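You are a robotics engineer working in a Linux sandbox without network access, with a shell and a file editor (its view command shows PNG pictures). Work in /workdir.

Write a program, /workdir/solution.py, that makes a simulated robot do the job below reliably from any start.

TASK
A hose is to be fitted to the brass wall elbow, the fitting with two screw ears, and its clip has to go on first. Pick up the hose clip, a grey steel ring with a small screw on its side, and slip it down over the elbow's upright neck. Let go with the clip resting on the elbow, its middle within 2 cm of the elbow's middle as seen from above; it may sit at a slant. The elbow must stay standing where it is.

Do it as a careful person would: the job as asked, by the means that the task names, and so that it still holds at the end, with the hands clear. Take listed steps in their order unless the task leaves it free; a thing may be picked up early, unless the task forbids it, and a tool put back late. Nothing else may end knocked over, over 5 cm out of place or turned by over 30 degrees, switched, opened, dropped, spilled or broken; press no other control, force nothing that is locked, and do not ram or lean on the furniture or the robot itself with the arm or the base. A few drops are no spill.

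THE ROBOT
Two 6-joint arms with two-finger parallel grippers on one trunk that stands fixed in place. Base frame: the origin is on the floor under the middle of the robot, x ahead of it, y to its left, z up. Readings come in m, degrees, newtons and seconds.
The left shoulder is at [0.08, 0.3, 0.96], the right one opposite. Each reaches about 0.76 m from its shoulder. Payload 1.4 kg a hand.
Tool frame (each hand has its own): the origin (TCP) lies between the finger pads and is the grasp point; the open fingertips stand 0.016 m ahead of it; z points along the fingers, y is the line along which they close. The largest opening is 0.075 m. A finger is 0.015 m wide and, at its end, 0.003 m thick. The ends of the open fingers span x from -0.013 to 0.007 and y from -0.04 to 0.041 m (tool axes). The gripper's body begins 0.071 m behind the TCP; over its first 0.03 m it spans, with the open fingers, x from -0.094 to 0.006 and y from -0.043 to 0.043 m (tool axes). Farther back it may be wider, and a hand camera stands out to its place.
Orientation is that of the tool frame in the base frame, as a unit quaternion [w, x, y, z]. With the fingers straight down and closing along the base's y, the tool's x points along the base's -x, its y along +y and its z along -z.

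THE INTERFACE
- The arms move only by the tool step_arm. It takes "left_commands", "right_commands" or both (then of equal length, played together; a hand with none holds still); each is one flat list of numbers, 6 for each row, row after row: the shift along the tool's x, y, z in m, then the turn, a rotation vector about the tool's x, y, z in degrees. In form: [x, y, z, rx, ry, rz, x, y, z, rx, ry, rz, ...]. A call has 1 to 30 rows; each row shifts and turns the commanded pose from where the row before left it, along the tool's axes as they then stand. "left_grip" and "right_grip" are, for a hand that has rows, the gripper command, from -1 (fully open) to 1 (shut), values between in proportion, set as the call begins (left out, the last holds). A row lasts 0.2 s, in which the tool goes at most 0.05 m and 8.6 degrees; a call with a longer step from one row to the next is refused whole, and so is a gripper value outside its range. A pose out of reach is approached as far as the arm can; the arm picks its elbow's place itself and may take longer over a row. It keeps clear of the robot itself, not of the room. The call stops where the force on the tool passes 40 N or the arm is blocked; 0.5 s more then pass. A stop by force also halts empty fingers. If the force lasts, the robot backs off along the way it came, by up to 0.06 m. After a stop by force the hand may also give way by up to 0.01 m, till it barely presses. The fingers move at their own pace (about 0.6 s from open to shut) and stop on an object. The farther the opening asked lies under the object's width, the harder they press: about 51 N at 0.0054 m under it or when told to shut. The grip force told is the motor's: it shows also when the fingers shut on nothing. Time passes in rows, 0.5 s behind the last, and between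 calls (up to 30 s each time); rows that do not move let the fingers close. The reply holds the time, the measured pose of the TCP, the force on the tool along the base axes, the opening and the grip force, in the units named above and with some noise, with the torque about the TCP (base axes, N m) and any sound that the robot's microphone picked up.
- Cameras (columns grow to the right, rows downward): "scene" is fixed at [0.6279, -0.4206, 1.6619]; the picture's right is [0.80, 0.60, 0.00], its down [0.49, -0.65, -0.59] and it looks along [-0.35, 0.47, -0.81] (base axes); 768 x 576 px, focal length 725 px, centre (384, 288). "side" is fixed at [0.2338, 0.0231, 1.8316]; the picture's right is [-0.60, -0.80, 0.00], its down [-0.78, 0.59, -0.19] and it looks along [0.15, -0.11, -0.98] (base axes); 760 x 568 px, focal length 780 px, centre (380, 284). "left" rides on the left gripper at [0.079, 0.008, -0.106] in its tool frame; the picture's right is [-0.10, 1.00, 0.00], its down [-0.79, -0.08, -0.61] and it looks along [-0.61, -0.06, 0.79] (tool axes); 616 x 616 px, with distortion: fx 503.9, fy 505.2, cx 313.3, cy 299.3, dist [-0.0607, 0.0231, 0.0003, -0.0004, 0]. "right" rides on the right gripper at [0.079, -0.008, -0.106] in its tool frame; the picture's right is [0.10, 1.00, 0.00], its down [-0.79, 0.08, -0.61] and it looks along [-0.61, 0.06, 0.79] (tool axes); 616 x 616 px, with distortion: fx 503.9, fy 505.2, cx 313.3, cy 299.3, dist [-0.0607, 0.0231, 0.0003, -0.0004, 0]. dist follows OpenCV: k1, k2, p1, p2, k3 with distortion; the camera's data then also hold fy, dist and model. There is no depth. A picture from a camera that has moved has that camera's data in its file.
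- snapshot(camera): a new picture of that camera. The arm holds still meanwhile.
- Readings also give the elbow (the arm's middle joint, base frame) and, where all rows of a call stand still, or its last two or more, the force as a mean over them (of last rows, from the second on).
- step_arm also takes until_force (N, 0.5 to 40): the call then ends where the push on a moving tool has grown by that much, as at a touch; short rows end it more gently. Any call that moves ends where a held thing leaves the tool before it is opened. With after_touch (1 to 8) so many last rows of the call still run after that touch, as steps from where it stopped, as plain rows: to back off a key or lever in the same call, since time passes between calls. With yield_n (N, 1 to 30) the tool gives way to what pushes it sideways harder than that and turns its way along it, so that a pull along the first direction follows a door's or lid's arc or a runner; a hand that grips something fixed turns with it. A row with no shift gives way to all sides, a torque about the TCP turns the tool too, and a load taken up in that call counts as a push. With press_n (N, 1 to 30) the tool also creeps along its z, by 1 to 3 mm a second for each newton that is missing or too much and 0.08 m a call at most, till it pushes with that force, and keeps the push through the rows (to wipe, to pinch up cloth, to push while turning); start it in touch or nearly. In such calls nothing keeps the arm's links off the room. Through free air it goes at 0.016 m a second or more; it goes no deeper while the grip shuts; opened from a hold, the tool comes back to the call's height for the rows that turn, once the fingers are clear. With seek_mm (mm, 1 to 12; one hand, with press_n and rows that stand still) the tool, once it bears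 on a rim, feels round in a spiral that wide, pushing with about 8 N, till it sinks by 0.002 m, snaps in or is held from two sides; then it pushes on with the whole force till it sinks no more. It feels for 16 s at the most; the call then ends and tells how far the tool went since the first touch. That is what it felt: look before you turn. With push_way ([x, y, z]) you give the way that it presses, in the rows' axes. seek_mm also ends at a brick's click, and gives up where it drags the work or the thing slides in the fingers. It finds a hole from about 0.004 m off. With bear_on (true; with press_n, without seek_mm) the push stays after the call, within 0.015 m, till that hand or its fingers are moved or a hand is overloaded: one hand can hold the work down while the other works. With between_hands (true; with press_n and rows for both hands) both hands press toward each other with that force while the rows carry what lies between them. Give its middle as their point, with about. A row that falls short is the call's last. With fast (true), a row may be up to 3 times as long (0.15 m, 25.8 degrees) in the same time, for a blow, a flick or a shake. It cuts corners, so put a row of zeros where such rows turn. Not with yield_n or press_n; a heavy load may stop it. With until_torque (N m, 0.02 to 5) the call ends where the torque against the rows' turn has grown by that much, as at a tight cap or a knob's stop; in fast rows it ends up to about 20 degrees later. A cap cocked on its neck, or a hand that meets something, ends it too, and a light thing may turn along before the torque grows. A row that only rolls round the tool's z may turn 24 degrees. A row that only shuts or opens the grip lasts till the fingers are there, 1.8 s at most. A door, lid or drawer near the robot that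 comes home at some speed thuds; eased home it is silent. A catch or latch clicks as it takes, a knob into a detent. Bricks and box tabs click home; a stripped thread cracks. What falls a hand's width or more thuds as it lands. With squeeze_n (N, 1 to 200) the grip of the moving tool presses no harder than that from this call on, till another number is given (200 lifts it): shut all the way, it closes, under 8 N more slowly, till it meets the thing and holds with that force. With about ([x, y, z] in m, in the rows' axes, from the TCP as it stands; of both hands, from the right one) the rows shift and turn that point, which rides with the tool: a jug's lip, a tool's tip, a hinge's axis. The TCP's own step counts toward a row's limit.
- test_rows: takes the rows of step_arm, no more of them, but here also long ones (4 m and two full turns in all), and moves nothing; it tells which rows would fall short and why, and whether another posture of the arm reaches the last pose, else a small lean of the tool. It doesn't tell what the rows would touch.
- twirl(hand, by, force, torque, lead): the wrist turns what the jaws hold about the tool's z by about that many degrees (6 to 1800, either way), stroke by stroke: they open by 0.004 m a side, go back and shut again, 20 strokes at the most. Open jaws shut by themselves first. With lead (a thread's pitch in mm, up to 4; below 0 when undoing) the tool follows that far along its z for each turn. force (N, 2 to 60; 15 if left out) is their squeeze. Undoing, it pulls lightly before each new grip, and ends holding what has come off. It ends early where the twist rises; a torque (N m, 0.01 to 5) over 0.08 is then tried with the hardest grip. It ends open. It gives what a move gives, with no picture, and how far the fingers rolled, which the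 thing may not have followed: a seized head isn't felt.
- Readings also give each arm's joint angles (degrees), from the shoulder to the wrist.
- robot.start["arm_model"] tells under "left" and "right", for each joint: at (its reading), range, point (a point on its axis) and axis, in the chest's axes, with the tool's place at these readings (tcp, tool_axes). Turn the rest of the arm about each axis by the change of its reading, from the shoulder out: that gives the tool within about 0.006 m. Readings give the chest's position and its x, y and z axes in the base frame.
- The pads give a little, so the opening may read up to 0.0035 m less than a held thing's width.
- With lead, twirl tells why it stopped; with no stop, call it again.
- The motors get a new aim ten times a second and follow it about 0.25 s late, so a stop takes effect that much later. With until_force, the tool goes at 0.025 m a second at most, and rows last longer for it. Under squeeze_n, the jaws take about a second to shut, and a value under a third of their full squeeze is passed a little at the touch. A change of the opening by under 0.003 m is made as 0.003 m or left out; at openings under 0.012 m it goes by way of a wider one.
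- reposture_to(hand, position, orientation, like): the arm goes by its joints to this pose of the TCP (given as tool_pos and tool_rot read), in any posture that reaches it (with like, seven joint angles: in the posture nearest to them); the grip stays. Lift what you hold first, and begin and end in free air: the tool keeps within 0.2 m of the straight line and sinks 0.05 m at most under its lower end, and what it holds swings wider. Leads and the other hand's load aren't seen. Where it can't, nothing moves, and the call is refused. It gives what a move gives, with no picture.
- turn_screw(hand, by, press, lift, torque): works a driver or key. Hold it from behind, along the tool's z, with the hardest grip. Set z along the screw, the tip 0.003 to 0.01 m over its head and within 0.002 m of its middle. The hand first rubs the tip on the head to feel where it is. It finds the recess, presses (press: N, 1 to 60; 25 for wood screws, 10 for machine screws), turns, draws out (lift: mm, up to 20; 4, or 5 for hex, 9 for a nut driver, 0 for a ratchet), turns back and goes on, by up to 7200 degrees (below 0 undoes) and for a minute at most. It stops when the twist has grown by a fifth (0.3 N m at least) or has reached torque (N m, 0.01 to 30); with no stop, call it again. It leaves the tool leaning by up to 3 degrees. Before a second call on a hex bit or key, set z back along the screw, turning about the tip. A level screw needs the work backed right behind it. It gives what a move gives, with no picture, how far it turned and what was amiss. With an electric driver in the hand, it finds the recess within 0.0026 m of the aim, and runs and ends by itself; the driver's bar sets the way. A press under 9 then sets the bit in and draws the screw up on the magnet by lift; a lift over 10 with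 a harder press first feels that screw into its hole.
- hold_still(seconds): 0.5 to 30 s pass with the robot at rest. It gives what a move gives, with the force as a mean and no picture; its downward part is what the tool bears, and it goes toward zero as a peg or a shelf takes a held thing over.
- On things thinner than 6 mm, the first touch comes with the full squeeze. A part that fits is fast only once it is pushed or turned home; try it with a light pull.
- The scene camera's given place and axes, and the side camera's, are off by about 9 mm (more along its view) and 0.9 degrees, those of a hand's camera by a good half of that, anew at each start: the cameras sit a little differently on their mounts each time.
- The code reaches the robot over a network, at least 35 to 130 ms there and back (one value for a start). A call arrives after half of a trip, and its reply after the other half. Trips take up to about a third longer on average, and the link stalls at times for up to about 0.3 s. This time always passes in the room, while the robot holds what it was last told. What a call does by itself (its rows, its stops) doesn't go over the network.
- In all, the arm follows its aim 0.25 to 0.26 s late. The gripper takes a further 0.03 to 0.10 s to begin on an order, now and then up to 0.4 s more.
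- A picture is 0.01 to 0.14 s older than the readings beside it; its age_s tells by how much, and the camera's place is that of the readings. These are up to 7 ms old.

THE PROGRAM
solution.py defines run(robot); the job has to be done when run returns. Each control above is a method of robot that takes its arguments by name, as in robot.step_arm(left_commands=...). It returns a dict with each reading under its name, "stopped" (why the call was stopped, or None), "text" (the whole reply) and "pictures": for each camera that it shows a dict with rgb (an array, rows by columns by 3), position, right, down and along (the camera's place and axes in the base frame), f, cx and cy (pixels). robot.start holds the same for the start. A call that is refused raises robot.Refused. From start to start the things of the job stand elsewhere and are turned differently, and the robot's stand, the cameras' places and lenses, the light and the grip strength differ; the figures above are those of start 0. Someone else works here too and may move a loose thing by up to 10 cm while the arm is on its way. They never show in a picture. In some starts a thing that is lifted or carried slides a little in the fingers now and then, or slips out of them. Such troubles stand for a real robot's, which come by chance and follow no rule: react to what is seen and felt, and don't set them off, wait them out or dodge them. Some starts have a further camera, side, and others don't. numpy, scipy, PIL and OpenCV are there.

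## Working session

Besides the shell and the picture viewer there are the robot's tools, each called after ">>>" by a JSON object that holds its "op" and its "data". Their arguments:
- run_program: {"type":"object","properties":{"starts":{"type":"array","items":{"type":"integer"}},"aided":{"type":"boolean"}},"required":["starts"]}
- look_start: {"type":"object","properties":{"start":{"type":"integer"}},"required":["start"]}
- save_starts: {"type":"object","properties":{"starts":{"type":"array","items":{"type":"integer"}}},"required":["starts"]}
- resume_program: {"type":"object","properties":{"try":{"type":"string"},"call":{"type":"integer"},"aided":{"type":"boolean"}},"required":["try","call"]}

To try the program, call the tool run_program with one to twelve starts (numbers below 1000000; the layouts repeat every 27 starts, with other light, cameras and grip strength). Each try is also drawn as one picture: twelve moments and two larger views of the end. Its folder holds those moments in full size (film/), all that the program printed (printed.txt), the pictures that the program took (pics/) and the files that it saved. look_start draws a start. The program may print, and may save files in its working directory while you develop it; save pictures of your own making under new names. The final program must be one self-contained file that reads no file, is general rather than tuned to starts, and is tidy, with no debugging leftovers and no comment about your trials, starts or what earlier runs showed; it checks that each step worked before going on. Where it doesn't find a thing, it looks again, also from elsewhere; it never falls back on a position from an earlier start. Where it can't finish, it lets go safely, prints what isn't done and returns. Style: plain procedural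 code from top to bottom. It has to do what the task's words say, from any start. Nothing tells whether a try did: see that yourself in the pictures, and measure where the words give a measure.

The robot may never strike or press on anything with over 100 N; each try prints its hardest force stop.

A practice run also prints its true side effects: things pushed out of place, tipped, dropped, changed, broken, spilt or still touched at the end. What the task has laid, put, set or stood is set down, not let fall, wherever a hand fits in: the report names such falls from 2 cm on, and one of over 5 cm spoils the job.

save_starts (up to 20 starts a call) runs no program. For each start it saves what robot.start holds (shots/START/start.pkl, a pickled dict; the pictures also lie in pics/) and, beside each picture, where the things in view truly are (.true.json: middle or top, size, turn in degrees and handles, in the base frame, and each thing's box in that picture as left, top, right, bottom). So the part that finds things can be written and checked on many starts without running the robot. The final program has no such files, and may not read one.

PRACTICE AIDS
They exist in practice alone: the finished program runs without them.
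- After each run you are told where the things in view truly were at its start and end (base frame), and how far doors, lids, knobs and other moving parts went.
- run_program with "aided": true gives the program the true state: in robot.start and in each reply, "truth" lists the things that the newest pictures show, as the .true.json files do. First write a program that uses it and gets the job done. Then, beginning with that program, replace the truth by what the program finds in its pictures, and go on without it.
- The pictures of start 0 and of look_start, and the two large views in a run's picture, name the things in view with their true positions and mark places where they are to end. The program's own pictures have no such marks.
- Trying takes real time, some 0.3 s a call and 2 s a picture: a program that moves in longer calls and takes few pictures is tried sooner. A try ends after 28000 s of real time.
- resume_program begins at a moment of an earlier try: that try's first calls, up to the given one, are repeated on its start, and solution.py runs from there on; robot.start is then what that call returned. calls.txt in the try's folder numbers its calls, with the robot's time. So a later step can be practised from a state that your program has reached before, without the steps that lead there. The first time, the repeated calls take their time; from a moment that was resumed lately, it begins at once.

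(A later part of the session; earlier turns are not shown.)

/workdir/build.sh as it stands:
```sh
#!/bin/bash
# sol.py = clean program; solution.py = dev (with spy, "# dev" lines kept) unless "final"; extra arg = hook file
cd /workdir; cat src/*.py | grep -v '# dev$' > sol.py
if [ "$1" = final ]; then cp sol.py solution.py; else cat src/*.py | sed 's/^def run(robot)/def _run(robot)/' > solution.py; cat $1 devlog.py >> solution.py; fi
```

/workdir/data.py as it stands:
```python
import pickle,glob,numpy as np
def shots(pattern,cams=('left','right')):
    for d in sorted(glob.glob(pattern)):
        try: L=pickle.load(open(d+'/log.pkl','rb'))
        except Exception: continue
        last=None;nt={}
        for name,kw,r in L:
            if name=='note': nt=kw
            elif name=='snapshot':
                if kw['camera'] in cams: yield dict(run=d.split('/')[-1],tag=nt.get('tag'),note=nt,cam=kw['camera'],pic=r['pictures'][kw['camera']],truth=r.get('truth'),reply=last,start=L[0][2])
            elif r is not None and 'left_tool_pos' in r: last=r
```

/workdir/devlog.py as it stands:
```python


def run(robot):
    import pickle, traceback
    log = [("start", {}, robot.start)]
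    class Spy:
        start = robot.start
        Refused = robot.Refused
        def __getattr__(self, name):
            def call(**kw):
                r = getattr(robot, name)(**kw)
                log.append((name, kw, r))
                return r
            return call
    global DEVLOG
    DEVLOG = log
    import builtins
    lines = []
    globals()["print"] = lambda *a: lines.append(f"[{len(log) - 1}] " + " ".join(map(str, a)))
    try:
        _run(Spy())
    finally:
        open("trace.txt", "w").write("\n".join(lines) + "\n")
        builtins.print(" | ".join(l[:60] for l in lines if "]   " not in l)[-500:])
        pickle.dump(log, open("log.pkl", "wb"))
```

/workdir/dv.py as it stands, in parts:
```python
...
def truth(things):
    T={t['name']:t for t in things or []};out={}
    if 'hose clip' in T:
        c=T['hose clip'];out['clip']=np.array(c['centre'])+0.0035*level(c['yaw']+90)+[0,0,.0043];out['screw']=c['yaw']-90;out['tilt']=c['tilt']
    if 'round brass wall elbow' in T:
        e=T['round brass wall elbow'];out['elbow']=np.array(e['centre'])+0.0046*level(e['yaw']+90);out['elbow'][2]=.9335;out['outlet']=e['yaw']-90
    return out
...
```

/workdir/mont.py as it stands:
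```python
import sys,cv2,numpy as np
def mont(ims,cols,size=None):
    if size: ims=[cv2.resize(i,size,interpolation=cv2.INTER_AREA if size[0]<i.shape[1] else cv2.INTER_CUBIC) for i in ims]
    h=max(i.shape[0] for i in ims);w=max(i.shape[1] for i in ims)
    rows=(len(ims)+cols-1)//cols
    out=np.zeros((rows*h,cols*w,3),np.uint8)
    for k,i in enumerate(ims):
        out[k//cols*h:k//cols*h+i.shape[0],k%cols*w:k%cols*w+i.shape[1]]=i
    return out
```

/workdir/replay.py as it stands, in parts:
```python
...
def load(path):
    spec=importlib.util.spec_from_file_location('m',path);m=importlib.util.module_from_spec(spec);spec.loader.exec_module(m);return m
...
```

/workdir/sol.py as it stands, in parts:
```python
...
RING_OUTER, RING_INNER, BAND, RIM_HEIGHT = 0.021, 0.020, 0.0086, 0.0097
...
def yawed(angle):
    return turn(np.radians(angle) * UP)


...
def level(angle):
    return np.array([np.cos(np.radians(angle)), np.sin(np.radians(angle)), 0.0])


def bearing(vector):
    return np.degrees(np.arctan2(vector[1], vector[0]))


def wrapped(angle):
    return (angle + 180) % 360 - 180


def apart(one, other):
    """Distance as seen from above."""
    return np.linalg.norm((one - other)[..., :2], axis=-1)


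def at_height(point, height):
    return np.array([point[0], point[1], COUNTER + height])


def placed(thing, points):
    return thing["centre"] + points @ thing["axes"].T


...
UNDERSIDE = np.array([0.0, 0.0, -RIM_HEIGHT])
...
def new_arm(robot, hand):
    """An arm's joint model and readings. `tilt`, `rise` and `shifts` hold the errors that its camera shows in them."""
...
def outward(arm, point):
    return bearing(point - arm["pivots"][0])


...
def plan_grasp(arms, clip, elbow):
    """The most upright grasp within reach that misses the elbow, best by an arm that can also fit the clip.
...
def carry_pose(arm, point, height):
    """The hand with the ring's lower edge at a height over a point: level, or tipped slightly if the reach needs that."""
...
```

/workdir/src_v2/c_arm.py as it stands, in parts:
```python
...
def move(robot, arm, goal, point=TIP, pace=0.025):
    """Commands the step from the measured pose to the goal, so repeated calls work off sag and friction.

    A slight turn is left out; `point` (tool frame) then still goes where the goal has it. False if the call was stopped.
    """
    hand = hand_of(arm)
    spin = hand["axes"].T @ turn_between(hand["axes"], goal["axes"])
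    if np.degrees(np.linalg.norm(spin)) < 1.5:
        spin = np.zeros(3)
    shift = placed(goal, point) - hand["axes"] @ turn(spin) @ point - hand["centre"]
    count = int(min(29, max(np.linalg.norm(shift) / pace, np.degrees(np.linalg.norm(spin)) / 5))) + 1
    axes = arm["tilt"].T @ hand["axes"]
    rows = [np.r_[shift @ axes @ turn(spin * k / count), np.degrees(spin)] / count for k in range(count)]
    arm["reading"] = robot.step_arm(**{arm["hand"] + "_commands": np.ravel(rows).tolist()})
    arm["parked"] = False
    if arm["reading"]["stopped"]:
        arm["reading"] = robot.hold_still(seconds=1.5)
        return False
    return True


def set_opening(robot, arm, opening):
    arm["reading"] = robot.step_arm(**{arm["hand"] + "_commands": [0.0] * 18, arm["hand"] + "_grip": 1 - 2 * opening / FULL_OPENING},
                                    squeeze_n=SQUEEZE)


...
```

```bash
cd /workdir; for s in 40 45 42; do echo == $s; cat runs/016_start$s/trace.txt; done; cat show.py
```

```text
== 40
[11] Reaching for the clip with the right hand.
[11]   at [ 0.521 -0.194] 34 -90
[13]   fingertips 77.0 mm over the counter, 5.4 mm off the way, score 0.56
[15]   fingertips 52.2 mm over the counter, 2.8 mm off the way, score 0.61
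[17] The clip is not where it was, or the way to it is blocked.
[22] Reaching for the clip with the right hand.
[22]   at [ 0.464 -0.181] 37 212
[24]   fingertips 81.2 mm over the counter, 5.7 mm off the way, score 0.52
[26]   fingertips 54.4 mm over the counter, 2.3 mm off the way, score 0.58
[28]   fingertips 31.0 mm over the counter, 2.4 mm off the way, score 0.66
[31]   fingertips 23.5 mm over the counter, 4.2 mm off the way, score 0.67
[33]   fingertips 13.8 mm over the counter, 2.0 mm off the way, score 0.66
[35]   fingertips 13.2 mm over the counter, 1.2 mm off the way, score 0.66
[37]   fingertips 9.0 mm over the counter, 1.1 mm off the way, score 0.63
[39]   fingertips 6.4 mm over the counter, 1.1 mm off the way, score 0.62
[41]   fingertips 3.8 mm over the counter, 1.3 mm off the way, score 0.60
[43]   fingertips 1.3 mm over the counter, 1.4 mm off the way, score 0.58
[49]   held 0.47 [-0.1  0.   0.1] 0
[51]   held 0.35 [-0.1 -0.  -0.1] 0
[53]   held 0.39 [-0.  -0.  -0.2] 0
[53]   gap 7.5 off 6.5 -1.5 slant 1.9 pushed 0.0 score 0.50
[55]   held 0.35 [ 0.   0.  -0.3] 0
[55]   gap 22.0 off -3.9 -2.4 slant 1.0 pushed 0.0 score 0.58
[57]   held 0.38 [ 0.  -0.  -0.2] 0
[57]   gap -2.7 off 2.1 -1.8 slant 2.0 pushed 0.0 score 0.44
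[59]   held 0.4 [-0.  -0.  -0.1] 0
[59]   gap 0.7 off 0.4 -1.5 slant 1.5 pushed 0.0 score 0.45
[61]   held 0.38 [ 0.  -0.  -0.3] 0
[61]   gap 7.2 off -0.5 -1.0 slant 0.9 pushed 0.0 score 0.47
[63]   held 0.38 [ 0.   0.  -0.3] 0
[63]   gap 7.0 off -0.8 0.3 slant 0.7 pushed 0.0 score 0.48
[65]   held 0.41 [ 0.1 -0.  -0.2] 0
[65]   gap -1.3 off -0.1 0.6 slant 1.4 pushed 0.0 score 0.48
[67]   held 0.35 [ 0.  -0.1 -0.2] 0
[67]   gap -6.9 off 0.8 0.6 slant 1.3 pushed 0.0 score 0.42
[69]   held 0.34 [-0.  -0.3 -0.2] 1
[69]   gap -10.4 off -0.5 0.8 slant 1.6 pushed 0.0 score 0.41
[71]   held 0.38 [-1.4 -0.3  1.8] 2
[71]   gap -13.7 off -3.8 0.8 slant 2.7 pushed 0.0 score 0.36
[78] The clip rests round the neck, 0 mm off its middle.
[78]   score 0.52
[79] Done.
== 45
[10] Reaching for the clip with the right hand.
[10]   at [ 0.561 -0.025] 31 -13
[13]   fingertips 78.3 mm over the counter, 1.6 mm off the way, score 0.68
[15]   fingertips 43.0 mm over the counter, 4.8 mm off the way, score 0.68
[18]   fingertips 31.9 mm over the counter, 1.5 mm off the way, score 0.71
[20]   fingertips 20.4 mm over the counter, 0.8 mm off the way, score 0.69
[22]   fingertips 11.3 mm over the counter, 0.5 mm off the way, score 0.70
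[24]   fingertips 0.8 mm over the counter, 2.3 mm off the way, score 0.62
[30] The clip is not in the fingers.
[41] Reaching for the clip with the right hand.
[41]   at [ 0.563 -0.032] 28 -28
[44]   fingertips 93.9 mm over the counter, 8.3 mm off the way, score 0.68
[46]   fingertips 56.9 mm over the counter, 7.6 mm off the way, score 0.62
[48]   fingertips 41.0 mm over the counter, 5.4 mm off the way, score 0.71
[51]   fingertips 35.6 mm over the counter, 5.7 mm off the way, score 0.71
[53]   fingertips 29.9 mm over the counter, 2.0 mm off the way, score 0.68
[55]   fingertips 15.3 mm over the counter, 2.0 mm off the way, score 0.66
[57]   fingertips 12.2 mm over the counter, 0.8 mm off the way, score 0.63
[59]   fingertips 2.7 mm over the counter, 1.9 mm off the way, score 0.63
[66] The clip is not in the fingers.
[77] Reaching for the clip with the right hand.
[77]   at [ 0.528 -0.055] 22 -28
[80]   fingertips 84.8 mm over the counter, 0.8 mm off the way, score 0.70
[82]   fingertips 46.4 mm over the counter, 6.0 mm off the way, score 0.75
[85]   fingertips 32.8 mm over the counter, 2.1 mm off the way, score 0.77
[87]   fingertips 18.8 mm over the counter, 1.6 mm off the way, score 0.77
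[89]   fingertips 15.7 mm over the counter, 3.5 mm off the way, score 0.78
[91]   fingertips 6.3 mm over the counter, 0.6 mm off the way, score 0.76
[93]   fingertips 2.0 mm over the counter, 1.2 mm off the way, score 0.75
[99]   held 0.48 [ 1.1 -0.   0.2] 1
[101]   held 0.46 [ 1.2 -0.1  0. ] 1
[101]   gap 30.3 off 4.8 0.7 slant 1.8 pushed 0.0 score 0.62
[103]   held 0.45 [ 1.3 -0.1 -0. ] 1
[103]   gap 13.0 off 1.9 0.3 slant 1.0 pushed 0.0 score 0.59
[105]   held 0.47 [ 1.3 -0.1 -0.1] 1
[105]   gap 8.7 off 0.5 0.2 slant 1.1 pushed 0.0 score 0.59
[107]   held 0.45 [ 1.3 -0.1 -0.1] 1
[107]   gap 2.4 off 0.5 0.2 slant 0.8 pushed 0.0 score 0.55
[109]   held 0.44 [ 1.4 -0.  -0.2] 1
[109]   gap -1.4 off -0.7 0.2 slant 0.7 pushed 0.0 score 0.54
[111]   held 0.45 [ 1.4 -0.  -0.3] 1
[111]   gap -11.5 off 0.1 -0.4 slant 0.9 pushed 0.0 score 0.51
[113]   held 0.45 [ 1.5 -0.  -0.3] 1
[113]   gap -11.8 off -0.2 -0.3 slant 1.2 pushed 1.7 score 0.49
[120] The clip rests round the neck, 4 mm off its middle.
[120]   score 0.48
[121] Done.
== 42
[11] Reaching for the clip with the right hand.
[11]   at [ 0.574 -0.083] 34 212
[14]   fingertips 87.0 mm over the counter, 13.7 mm off the way, score 0.56
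[16]   fingertips 57.7 mm over the counter, 8.3 mm off the way, score 0.61
[18]   fingertips 43.6 mm over the counter, 6.1 mm off the way, score 0.67
[21]   fingertips 41.7 mm over the counter, 10.4 mm off the way, score 0.69
[23]   fingertips 22.1 mm over the counter, 5.8 mm off the way, score 0.67
[25]   fingertips 31.0 mm over the counter, 8.6 mm off the way, score 0.71
[27]   fingertips 12.0 mm over the counter, 2.8 mm off the way, score 0.70
[29]   fingertips 0.7 mm over the counter, 4.4 mm off the way, score 0.65
[31]   fingertips 11.4 mm over the counter, 3.3 mm off the way, score 0.68
[33]   fingertips 1.0 mm over the counter, 1.7 mm off the way, score 0.66
[38]   held 0.48 [-0.1 -0.   0.1] 1
[40]   held 0.32 [-0.2 -0.1  0. ] 1
[42]   held 0.33 [-0.2 -0.2 -0. ] 1
[42]   gap 25.8 off 3.4 -4.0 slant 1.1 pushed 0.0 score 0.59
[44]   held 0.34 [-0.1 -0.1 -0.2] 0
[44]   gap 11.0 off 1.2 -4.2 slant 0.5 pushed 0.0 score 0.49
[46]   held 0.34 [-0.1 -0.1 -0.1] 0
[46]   gap 9.2 off -0.4 -0.9 slant 0.2 pushed 0.0 score 0.49
[48]   held 0.35 [-0.2 -0.2 -0. ] 0
[48]   gap 3.4 off -0.4 0.8 slant 0.5 pushed 0.0 score 0.50
[50]   held 0.35 [-0.3 -0.5  0.3] 1
[50]   gap -8.2 off 1.4 1.2 slant 0.9 pushed 0.0 score 0.47
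[52]   held 0.31 [-0.4 -0.6  0.6] 1
[52]   gap -12.2 off 0.5 1.3 slant 1.2 pushed 0.0 score 0.49
[60] The clip rests round the neck, 4 mm off its middle.
[60]   score 0.52
[61] Done.
import sys
from dv import *
d=sys.argv[1];L=pickle.load(open(d+'/log.pkl','rb'))
a,b=(int(sys.argv[2]),int(sys.argv[3])) if len(sys.argv)>2 else (0,len(L))
np.set_printoptions(precision=1,suppress=True,linewidth=200)
for i,(n,kw,r) in enumerate(L):
    if not a<=i<b: continue
    if n=='snapshot':
        T={t['name']:t for t in r.get('truth') or []}
        c=T.get('hose clip');e=T.get('round brass wall elbow')
        print(i,'snap',kw['camera'],c and (np.array(c['centre'])*1e3,c['yaw'],c['tilt']),e and (np.array(e['centre'])*1e3,e['yaw'],e['tilt']))
    elif n!='start':
        h='left' if 'left_commands' in kw else 'right'
        cmd=np.reshape(kw.get(h+'_commands',[0]*6),(-1,6))
        print(i,n[:4],h,len(cmd),cmd.sum(0)*[1e3,1e3,1e3,1,1,1],kw.get(h+'_grip',''),'t',r['clock'],np.array(r[h+'_tool_pos'])*1e3,'F',np.array(r[h+'_wrist_force']),r[h+'_grip_width'],r[h+'_finger_force'],r['stopped'] or '')
```

```bash
cd /workdir && export OMP_NUM_THREADS=1; python show.py runs/016_start45 22 42; python show.py runs/016_start45 58 70; python show.py runs/016_start40 48 74
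```

```text
22 snap right (array([570., -22., 906.]), 130.0, 0) (array([442.,  70., 917.]), 167.0, 0)
23 step right 1 [ 3.  -0.1  3.3  0.   0.   0. ]  t 38.3 [557.6 -29.  927.4] F [-3.2 -2.3 -1.1] 0.0641 0.2 
24 snap right (array([570., -22., 906.]), 130.0, 0) (array([442.,  70., 917.]), 167.0, 0)
25 step right 3 [0. 0. 0. 0. 0. 0.] 1.0 t 41.1 [558.1 -27.5 926.3] F [2.9 0.7 1.8] 0.0391 21.6 
26 hold right 1 [0. 0. 0. 0. 0. 0.]  t 42.6 [558.1 -27.5 926.2] F [2.9 0.6 0.3] 0.0391 22.0 
27 snap right (array([572., -22., 906.]), 138.0, 1) (array([442.,  70., 917.]), 167.0, 0)
28 step right 6 [-24.8  -0.1 -58.6   0.    0.    0. ]  t 44.8 [550.3 -33.2 956. ] F [5.3 3.2 0.3] 0.0162 0.1 stopped in row 5 (right hand): the held thing left the tool; the commanded pose is now the measured one
29 hold right 1 [0. 0. 0. 0. 0. 0.]  t 46.9 [549.9 -32.8 959.1] F [-1.4 -2.2 -0.7] 0.0 5.8 
30 step right 3 [-11.2  -0.1 -28.    0.    0.    0. ]  t 48.2 [544.6 -36.3 989.2] F [-5.6 -2.9 -2.8] 0.0 6.1 
31 step right 3 [0. 0. 0. 0. 0. 0.] -0.7066666666666668 t 50.7 [544.5 -36.1 989.5] F [-0.4  0.2  0.8] 0.0641 0.1 
32 step right 3 [0. 0. 0. 0. 0. 0.] -1.0 t 52.1 [544.5 -36.1 989.5] F [0.  0.3 0.3] 0.0751 0.0 
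33 step right 1 [-1.6 -0.1 -7.5  0.   0.   0. ]  t 53.0 [542.4 -37.8 994. ] F [-4.4 -2.4 -3.1] 0.0751 0.0 
34 step right 12 [ 256.3 -256.3 -171.8   14.1   13.7   35.9]  t 56.0 [ 277.7 -345.6 1019.7] F [ 3.2 -0.3  2.1] 0.0751 0.1 
35 step left 12 [-146.6 -232.4   69.6   14.    -6.7   40.7]  t 59.1 [407.1  89.8 981.9] F [-6.6  4.6 -3.1] 0.0751 0.1 
36 snap left (array([569., -26., 906.]), 148.0, 0) (array([442.,  70., 917.]), 167.0, 0)
37 step left 2 [  8.5   0.3 -46.9   0.    0.    0. ]  t 61.4 [ 387.7  100.6 1016.2] F [ 0.  -0.4 -2.7] 0.0751 0.0 
38 snap left (array([569., -26., 906.]), 148.0, 0) (array([442.,  70., 917.]), 167.0, 0)
39 snap side (array([569., -26., 906.]), 148.0, 0) (array([442.,  70., 917.]), 167.0, 0)
40 step left 5 [-110.9  -15.4   45.3    0.9   -9.9    1.8]  t 64.8 [ 478.    24.3 1031. ] F [-8.4  6.7 -4.8] 0.0751 0.1 
41 snap left (array([569., -26., 906.]), 148.0, 0) (array([442.,  70., 917.]), 167.0, 0)
58 step right 1 [3.  0.1 3.8 0.6 1.1 1. ]  t 85.1 [560.6 -29.4 922. ] F [-7.3 -4.5 -2.1] 0.0635 0.1 
59 snap right (array([569., -26., 906.]), 148.0, 0) (array([442.,  70., 917.]), 167.0, 0)
60 step right 3 [0. 0. 0. 0. 0. 0.] 1.0 t 87.9 [562.5 -28.6 920.7] F [3.7 1.9 1.8] 0.0409 21.7 
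61 hold right 1 [0. 0. 0. 0. 0. 0.]  t 89.3 [562.5 -28.6 920.7] F [2.9 1.5 1.9] 0.0409 21.4 
62 snap right (array([570., -27., 907.]), 149.0, 2) (array([442.,  70., 917.]), 167.0, 0)
63 step right 6 [-10.6   1.1 -64.3   0.    0.    0. ]  t 92.7 [540.6 -40.  969.9] F [-10.   -6.   -6.1] 0.0101 0.1 stopped in row 6 (right hand): the held thing left the tool; the commanded pose is now the measured one
64 hold right 1 [0. 0. 0. 0. 0. 0.]  t 94.9 [541.7 -40.1 971.9] F [4.4 1.1 1.4] 0.0 34.2 
65 step right 1 [  0.2   0.2 -10.9   0.    0.    0. ]  t 95.7 [538.  -41.9 971.5] F [7.7 3.7 1.7] 0.0 34.4 
66 step right 1 [  0.3   0.2 -11.4   0.    0.    0. ]  t 96.6 [532.4 -44.6 983.3] F [5.6 3.  0.1] 0.0 34.3 
67 step right 3 [0. 0. 0. 0. 0. 0.] -0.7066666666666668 t 98.7 [532.4 -45.  985.2] F [-1.9 -1.1 -0.6] 0.0641 0.0 
68 step right 3 [0. 0. 0. 0. 0. 0.] -1.0 t 100.1 [532.7 -45.1 981.9] F [3.5 1.2 1.2] 0.0751 0.0 
69 step right 1 [-1.1  0.2 -7.9  0.   0.   0. ]  t 101.0 [528.7 -46.5 990.3] F [-2.  -1.8 -2.4] 0.0751 0.1 
48 step right 2 [ -7.3   0.  -10.8   0.    0.    0. ]  t 57.2 [ 454.4 -176.7  977.4] F [ 0.4 -1.2 -2.2] 0.0411 21.5 
49 snap right (array([ 457., -176.,  966.]), -143.0, 2) (array([501.,  92., 917.]), 91.0, 0)
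50 step right 14 [-58.  245.   50.2 -36.9  -1.5 -46.4]  t 60.9 [486.7  87.6 995.4] F [1.5 1.7 2. ] 0.0411 20.5 
51 snap right (array([486.,  90., 982.]), -85.0, 3) (array([501.,  92., 917.]), 91.0, 0)
52 step right 2 [12.2 -2.6 17.   2.1 -0.3 -1.7]  t 66.5 [487.3  88.1 959.6] F [11.3  9.4  4.1] 0.0411 21.1 
53 snap right (array([487.,  89., 946.]), -84.0, 1) (array([501.,  92., 917.]), 91.0, 0)
54 step right 2 [-3.3 -1.5  6.3  0.   0.   0. ]  t 73.2 [493.7  94.2 973.4] F [-7.5 -6.3 -3.1] 0.0411 20.4 
55 snap right (array([493.,  96., 961.]), -84.0, 3) (array([501.,  92., 917.]), 91.0, 0)
56 step right 3 [ 9.1 -2.4  4.8  0.   0.   0. ]  t 74.8 [491.2  89.8 949.4] F [4.1 2.4 1. ] 0.0411 20.8 
57 snap right (array([489.,  92., 936.]), -84.0, 1) (array([500.,  92., 917.]), 91.0, 0)
58 step right 2 [-3.7 -1.7 -1.4  0.   0.   0. ]  t 76.1 [492.5  89.6 952.9] F [-1.8 -1.8 -2.9] 0.0411 21.0 
59 snap right (array([490.,  93., 939.]), -84.0, 2) (array([500.,  92., 917.]), 91.0, 0)
60 step right 1 [-1.4 -1.5 -1.1  0.   0.   0. ]  t 77.2 [494.2  89.4 958.2] F [-9.4 -6.7 -3.4] 0.0411 21.0 
61 snap right (array([492.,  93., 946.]), -84.0, 2) (array([500.,  92., 917.]), 91.0, 0)
62 step right 1 [ 2.3 -1.   2.   0.   0.   0. ]  t 78.3 [495.3  89.  958.6] F [3.4 4.6 2.4] 0.0411 21.0 
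63 snap right (array([493.,  93., 945.]), -84.0, 2) (array([500.,  92., 917.]), 91.0, 0)
64 step right 1 [2.5 0.3 1.9 0.  0.  0. ]  t 79.4 [494.5  88.8 951.7] F [10.1  9.6  4. ] 0.0411 21.1 
65 snap right (array([492.,  92., 937.]), -84.0, 2) (array([500.,  92., 917.]), 91.0, 0)
66 step right 2 [2.6 0.6 3.  0.  0.  0. ]  t 80.7 [493.9  88.5 945.2] F [5.7 4.7 0.8] 0.0411 20.7 
67 snap right (array([492.,  91., 932.]), -84.0, 2) (array([500.,  92., 917.]), 91.0, 0)
68 step right 2 [2.5 0.6 4.4 0.  0.  0. ]  t 82.0 [494.6  89.  941.9] F [5.2 4.6 1.3] 0.0411 20.8 
69 snap right (array([493.,  92., 928.]), -84.0, 2) (array([500.,  92., 917.]), 91.0, 0)
70 step right 1 [2.3 0.8 2.1 0.  0.  0. ]  t 83.1 [494.7  89.6 940. ] F [5.5 5.5 2.4] 0.0411 21.3 
71 snap right (array([493.,  92., 926.]), -84.0, 2) (array([501.,  92., 917.]), 91.0, 0)
72 step right 3 [0. 0. 0. 0. 0. 0.] -0.7066666666666668 t 84.8 [494.3  90.  939.8] F [3.4 2.4 1.7] 0.0639 0.1 
73 step right 4 [-19.    0.2 -37.    0.    0.    0. ]  t 86.2 [487.1  84.7 975.4] F [-5.3 -4.6 -4. ] 0.0639 0.2 
```

View /workdir/runs/016_start45/film.png

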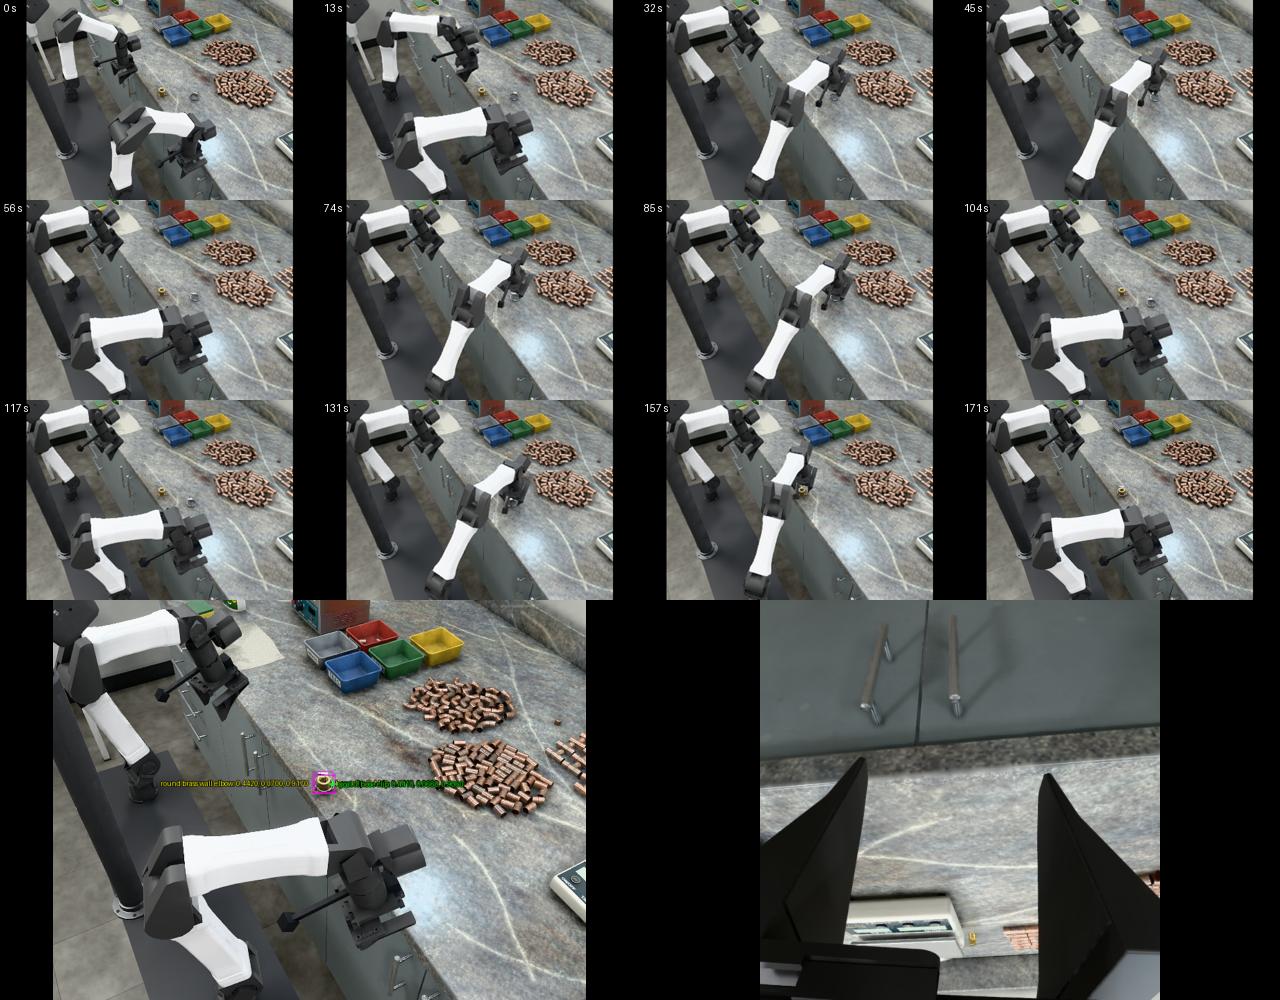

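```bash
cd /workdir && export OMP_NUM_THREADS=1; cat > t50.py <<'E'
import sys,glob,pickle,numpy as np
np.set_printoptions(precision=0,suppress=True,linewidth=200)
for d in sorted(sum([glob.glob('runs/'+p) for p in sys.argv[1:]],[])):
    try: L=pickle.load(open(d+'/log.pkl','rb'))
    except Exception as e: continue
    g=None;n=0;ev=[]
    def tr(r,name):
        for t in r.get('truth') or []:
            if t['name']==name: return t
    for i,(nm,kw,r) in enumerate(L):
        for h in('left','right'):
            if kw.get(h+'_grip',-1)>0.9: g=(h,r['clock'],np.array(r[h+'_tool_pos']),i);n+=1
        if g and 'left the tool' in (r.get('stopped') or ''):
            h=g[0];p=np.array(r[h+'_tool_pos'])
            nxt=next((tr(x[2],'hose clip') for x in L[i+1:] if x[0]=='snapshot' and tr(x[2],'hose clip')),None)
            ev.append(f"  call {i} +{r['clock']-g[1]:.1f}s moved {(p-g[2])*1e3} landed {nxt and ((np.array(nxt['centre'])-p)*1e3,nxt['tilt'])}")
    print(d,'grasps',n,*ev,sep=' ' if not ev else '\n')
E
python t50.py '012*' '013*' '015*' '016*' 2>&1 | grep -v "grasps 1$"; df -h /workdir | tail -1; du -sh runs
```

```text
runs/012_start6
grasps
2
  call 31 +3.6s moved [-18.   1.  33.] landed (array([ 15.,   1., -46.]), 0)
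runs/012_start8
grasps
2
  call 34 +5.4s moved [-34. -19.  63.] landed (array([-31.,  -2., -70.]), 0)
runs/013_start15 grasps 0
runs/013_start23
grasps
2
  call 33 +7.0s moved [-95. 138.  74.] landed (array([  54., -122.,  -87.]), 0)
runs/015_start16 grasps 2
runs/016_start45
grasps
3
  call 28 +3.7s moved [-8. -6. 30.] landed (array([ 19.,   7., -50.]), 0)
  call 63 +4.8s moved [-22. -11.  49.] landed (array([ -8., -10., -64.]), 0)
/dev/vda        252G  7.6G   74G  10% /
4.7G	runs
```

```bash
cd /workdir && export OMP_NUM_THREADS=1; cat dv.py; cat t20.py; python - <<'E'
import glob,json
for s in range(27):
    T=json.load(open(glob.glob(f'shots/{s}/pics/*scene.true.json')[0]))
    T=T if isinstance(T,list) else T.get('things',T)
    c=[t for t in T if t['name']=='hose clip'];e=[t for t in T if 'elbow' in t['name'] and 'brass' in t['name']];d=[t for t in T if 'door' in t['name']]
    print(s,c and c[0]['centre'][:2],e and e[0]['centre'][:2],d and d[0]['centre'][0])
E
```

```text
from sol import *
from data import *
from mont import mont
def truth(things):
    T={t['name']:t for t in things or []};out={}
    if 'hose clip' in T:
        c=T['hose clip'];out['clip']=np.array(c['centre'])+0.0035*level(c['yaw']+90)+[0,0,.0043];out['screw']=c['yaw']-90;out['tilt']=c['tilt']
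    if 'round brass wall elbow' in T:
        e=T['round brass wall elbow'];out['elbow']=np.array(e['centre'])+0.0046*level(e['yaw']+90);out['elbow'][2]=.9335;out['outlet']=e['yaw']-90
    return out
def crop(pic,view,things,r=110,k=3,txt='',c=None,flip=True):
    im=pic['rgb'][:,:,::-1].copy()
    if c is None: c=np.round(project(view,things[0][1]['centre']-[0,0,.008]))
    c=np.clip(c,0,np.array(im.shape[1::-1])-1)
    im=cv2.resize(cv2.getRectSubPix(im,(2*r+1,2*r+1),tuple(map(float,c))),None,fx=k,fy=k,interpolation=cv2.INTER_CUBIC)
    for (sh,t),col in zip(things,[(0,255,0),(255,0,255),(0,200,255),(255,255,0)]):
        if 'centre' not in t: continue
        see=lambda p:project(view,placed(t,p))
        for p in see(sh(see)[:,:3]):
            q=((p-c+r+.5)*k-.5)*16;cv2.circle(im,(int(q[0]),int(q[1])),9,col,-1,cv2.LINE_AA,4)
    if flip: im=im[::-1,::-1].copy()
    cv2.putText(im,txt,(5,18),0,.5,(0,255,255),1,cv2.LINE_AA)
    return im
from dv import *
import sys,time,json,sol
part=int(sys.argv[1])
S=pickle.load(open('set.pkl','rb'));old=sol.best_of;sol.best_of=lambda f,l:old(f,0)
res=[];k=0
for s in S:
    T=truth(s['truth'])
    if s['width']<0.06: continue
    v=view_of(s['pic']);v['doubt']=(.015,.1)
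    if 'elbow' not in T: continue
    c=project(v,T['elbow']-.015*UP)
    if not(100<c[0]<520 and 50<c[1]<330 and visible(v,T['elbow'])) or (c[1]>200 and not 220<c[0]<400): continue
    k+=1
    if k%4!=part: continue
    t=time.time();e=spot_elbow(v)
    ok=e and e['score']>.42 and apart(e['centre'],T['elbow'])<.04 and abs(wrapped(bearing(e['axes'][:,0])-T['outlet']))<12
    res.append(e['score'] if ok else 0)
    if not ok: print('miss',s['run'],s['i'],c.round(),e and (round(e['score'],2),round(apart(e['centre'],T['elbow']),3)),len(brass_places(v)))
print(len(res),np.round(np.sort(res),2))
for n in range(part,40,4):
    St=pickle.load(open(f'shots/{n}/start.pkl','rb'))
    for cam in('scene','side'):
        if cam not in St['pictures']: continue
        d=json.load(open(glob.glob(f'shots/{n}/pics/*{cam}.true.json')[0]));T=truth(d if isinstance(d,list) else d['things'])
        v=view_of(St['pictures'][cam]);e=spot_elbow(v)
        print(n,cam[:2],e and (round(e['score'],2),round(1e3*apart(e['centre'],T['elbow'])) if 'elbow' in T else None),len(brass_places(v)),end=' | ')
0 [0.489, -0.164] [0.446, 0.045] 0.429
1 [0.551, 0.003] [0.501, 0.218] 0.429
2 [0.538, 0.034] [0.556, 0.17] 0.429
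3 [0.472, 0.122] [0.617, 0.194] 0.429
4 [0.589, -0.034] [0.488, 0.18] 0.479
5 [0.653, -0.308] [0.591, -0.084] 0.479
6 [0.623, -0.291] [0.505, -0.058] 0.429
7 [0.543, -0.098] [0.481, -0.014] 0.429
8 [0.58, -0.024] [0.484, 0.005] 0.429
9 [0.492, 0.077] [0.606, 0.266] 0.479
10 [0.46, -0.267] [0.438, 0.036] 0.429
11 [0.579, -0.073] [0.5, 0.121] 0.429
12 [0.571, -0.162] [0.543, -0.065] 0.429
13 [0.524, -0.189] [0.501, 0.092] 0.429
14 [0.641, -0.187] [0.551, -0.141] 0.479
15 [0.573, -0.066] [0.498, 0.077] 0.429
16 [0.567, -0.044] [0.623, 0.172] 0.429
17 [0.564, -0.268] [0.46, -0.245] 0.429
18 [0.57, -0.022] [0.442, 0.07] 0.429
19 [0.511, -0.243] [0.48, -0.076] 0.429
20 [0.433, -0.13] [0.536, -0.196] 0.429
21 [0.439, 0.12] [0.6, 0.208] 0.429
22 [0.461, -0.11] [0.392, -0.073] 0.379
23 [0.559, -0.213] [0.433, 0.047] 0.429
24 [0.617, -0.084] [0.545, -0.19] 0.429
25 [0.449, 0.055] [0.447, 0.127] 0.379
26 [0.574, 0.037] [0.489, 0.125] 0.479
```

```bash
cd /workdir && export OMP_NUM_THREADS=1; cat > t51.py <<'E'
from dv import *
import json,sys,time
rng=np.random.default_rng(int(sys.argv[1]))
class R: pass
res=[]
for s in range(27):
    r=R();r.start=pickle.load(open(f'shots/{s}/start.pkl','rb'))
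    arms=[new_arm(r,h) for h in('left','right')]
    d=json.load(open(glob.glob(f'shots/{s}/pics/*scene.true.json')[0]));T=truth(d if isinstance(d,list) else d['things'])
    elbow={'centre':T['elbow'],'axes':yawed(T['outlet'])}
    for k in range(10):
        if sys.argv[2]=='near': p=T['elbow']+rng.uniform(.04,.09)*level(rng.uniform(0,360))
        else: p=T['clip']+rng.uniform(.04,.1)*level(rng.uniform(0,360))
        clip={'centre':at_height(p,RIM_HEIGHT),'axes':yawed(rng.uniform(0,360))}
        t=time.time();g=plan_grasp(arms,clip,elbow)
        res.append((apart(p,T['elbow']),g is not None,g['lean'] if g else 0,p[0],p[1],time.time()-t,wrapped(bearing(p-T['elbow'])-outward(arms[int(p[1]<0)],p))))
res=np.array(res);np.set_printoptions(precision=3,suppress=True,linewidth=160)
for a,b in((0,.05),(.05,.06),(.06,.07),(.07,.08),(.08,.1),(.1,1)):
    m=(res[:,0]>=a)&(res[:,0]<b)
    if m.any(): print(a,b,m.sum(),res[m,1].mean().round(2))
print(res[(res[:,1]==0)&(res[:,0]>.065)]);print('time',res[:,5].mean(),res[:,5].max(),'lean',np.bincount(res[:,2].astype(int))[22::3])
E
python t51.py 0 near > v/a.txt & python t51.py 0 far; wait; cat v/a.txt
```

```text
0 0.05 13 0.92
0.05 0.06 3 1.0
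0.06 0.07 6 1.0
0.07 0.08 6 1.0
0.08 0.1 17 1.0
0.1 1 225 0.96
[[  0.201   0.      0.      0.721  -0.242   0.897 -56.14 ]
 [  0.268   0.      0.      0.722  -0.322   0.779 -59.811]
 [  0.306   0.      0.      0.741  -0.355   0.739 -56.977]
 [  0.235   0.      0.      0.652  -0.064   0.601 -71.894]
 [  0.149   0.      0.      0.692  -0.2     0.56  -30.514]
 [  0.216   0.      0.      0.682  -0.017   0.721  27.775]
 [  0.168   0.      0.      0.685  -0.09    0.687  17.248]
 [  0.151   0.      0.      0.662  -0.088   0.689  22.085]]
time 0.14751153433764422 0.8973555564880371 lean [88 19 24 25 39 23 20 10  6  7]
0 0.05 60 0.97
0.05 0.06 41 1.0
0.06 0.07 57 0.98
0.07 0.08 51 0.98
0.08 0.1 61 0.98
[[  0.087   0.      0.      0.656  -0.024   0.801  20.766]
 [  0.07    0.      0.      0.622   0.139   0.704 -59.778]]
time 0.09127823246849907 0.800839900970459 lean [153  19  22  15  22  11   7   4   6   6]
```

```bash
cd /workdir && export OMP_NUM_THREADS=1; cat > t52.py <<'E'
import sys,glob,pickle,numpy as np,os
np.set_printoptions(precision=3,suppress=True,linewidth=200)
for d in sorted(sum([glob.glob('runs/'+p) for p in sys.argv[1:]],[])):
    try: L=pickle.load(open(d+'/log.pkl','rb'))
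    except Exception as e: continue
    last={};out=[]
    for i,(nm,kw,r) in enumerate(L):
        if any(kw.get(h+'_grip',-1)>0.9 for h in('left','right')): break
        for t in r.get('truth') or []:
            if t['name'] in('hose clip','round brass wall elbow'):
                p=np.array(t['centre'][:2])
                if t['name'] in last and np.linalg.norm(p-last[t['name']])>.012:
                    out.append(f"{t['name'][-5:]} call {i} {last[t['name']]}->{p} d={np.linalg.norm(p-last[t['name']]):.3f} r={min(np.hypot(p[0]-.08,abs(p[1])-.3),9):.3f}")
                last[t['name']]=p
    if out: print(d[5:],*out)
E
python t52.py '007*' '009*' '012*' '013*' '015*' '016*'
```

```text
Traceback (most recent call last):
  File "/workdir/t52.py", line 9, in <module>
    for t in r.get('truth') or []:
             ^^^^^
AttributeError: 'NoneType' object has no attribute 'get'
```

```bash
cd /workdir && export OMP_NUM_THREADS=1; sed -i "s/for t in r.get('truth') or \[\]:/for t in (r or {}).get('truth') or []:/" t52.py; python t52.py '007*' '009*' '012*' '013*' '015*' '016*'
```

```text
007_start108  clip call 11 [ 0.489 -0.164]->[ 0.527 -0.088] d=0.085 r=0.495
007_start110  clip call 11 [0.538 0.034]->[0.589 0.043] d=0.052 r=0.570
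007_start112  clip call 11 [ 0.589 -0.034]->[ 0.519 -0.007] d=0.075 r=0.528
007_start113  clip call 11 [ 0.653 -0.308]->[ 0.655 -0.37 ] d=0.062 r=0.579  clip call 14 [ 0.655 -0.37 ]->[ 0.656 -0.393] d=0.023 r=0.583
007_start114  clip call 11 [ 0.623 -0.291]->[ 0.542 -0.302] d=0.082 r=0.462
007_start115  clip call 11 [ 0.543 -0.098]->[ 0.514 -0.146] d=0.056 r=0.461  clip call 16 [ 0.51  -0.153]->[ 0.503 -0.166] d=0.015 r=0.444
007_start116  clip call 11 [ 0.58  -0.024]->[0.546 0.05 ] d=0.081 r=0.529
007_start117  clip call 11 [0.492 0.077]->[0.534 0.04 ] d=0.056 r=0.523
007_start119  clip call 11 [ 0.579 -0.073]->[0.609 0.011] d=0.089 r=0.603
012_start13  clip call 14 [ 0.524 -0.189]->[ 0.487 -0.148] d=0.055 r=0.434
013_start16  clip call 13 [ 0.567 -0.044]->[0.579 0.036] d=0.081 r=0.565
013_start17  clip call 14 [ 0.564 -0.268]->[ 0.546 -0.321] d=0.056 r=0.466
013_start20  clip call 15 [ 0.433 -0.13 ]->[ 0.432 -0.048] d=0.082 r=0.433
015_start15  clip call 14 [ 0.573 -0.066]->[ 0.573 -0.091] d=0.025 r=0.535  clip call 15 [ 0.573 -0.091]->[ 0.572 -0.106] d=0.015 r=0.529
016_start40  clip call 16 [ 0.524 -0.189]->[ 0.46  -0.176] d=0.065 r=0.400
```

```bash
cd /workdir && python - <<'E'
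import re
p='src/c_arm.py';s=open(p).read()
s=s.replace('''    A slight turn is left out; `point` (tool frame) then still goes where the goal has it. False if the call was stopped.
''','''    A slight turn is left out; `point` (tool frame) then still goes where the goal has it. False if stopped or refused.
''')
s=s.replace('''    arm["reading"] = robot.step_arm(**{arm["hand"] + "_commands": np.ravel(rows).tolist()})
    arm["parked"] = False
''','''    try:
        arm["reading"] = robot.step_arm(**{arm["hand"] + "_commands": np.ravel(rows).tolist()})
    except robot.Refused:
        return False
    arm["parked"] = False
''')
open(p,'w').write(s)
E
cat > hook_drop.py <<'E'

_lower = lower_over_neck
_done = []
def lower_over_neck(robot, arm, elbow):
    if not _done:
        _done.append(1)
        rng = np.random.default_rng(int(robot.start["pictures"]["scene"]["rgb"].sum()))
        off = rng.uniform(0.006, 0.028) * level(rng.uniform(0, 360))
        for _ in range(2):
            move(robot, arm, carry_pose(arm, elbow["centre"] + off, 0.052), placed(arm["held"], UNDERSIDE), pace=0.01)
        print("FORCED DROP", np.round(1000 * off))
        set_opening(robot, arm, 0.06); set_opening(robot, arm, 0)
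        return False
    return _lower(robot, arm, elbow)
E
./build.sh hook_drop.py
```

```text
(no output)
```

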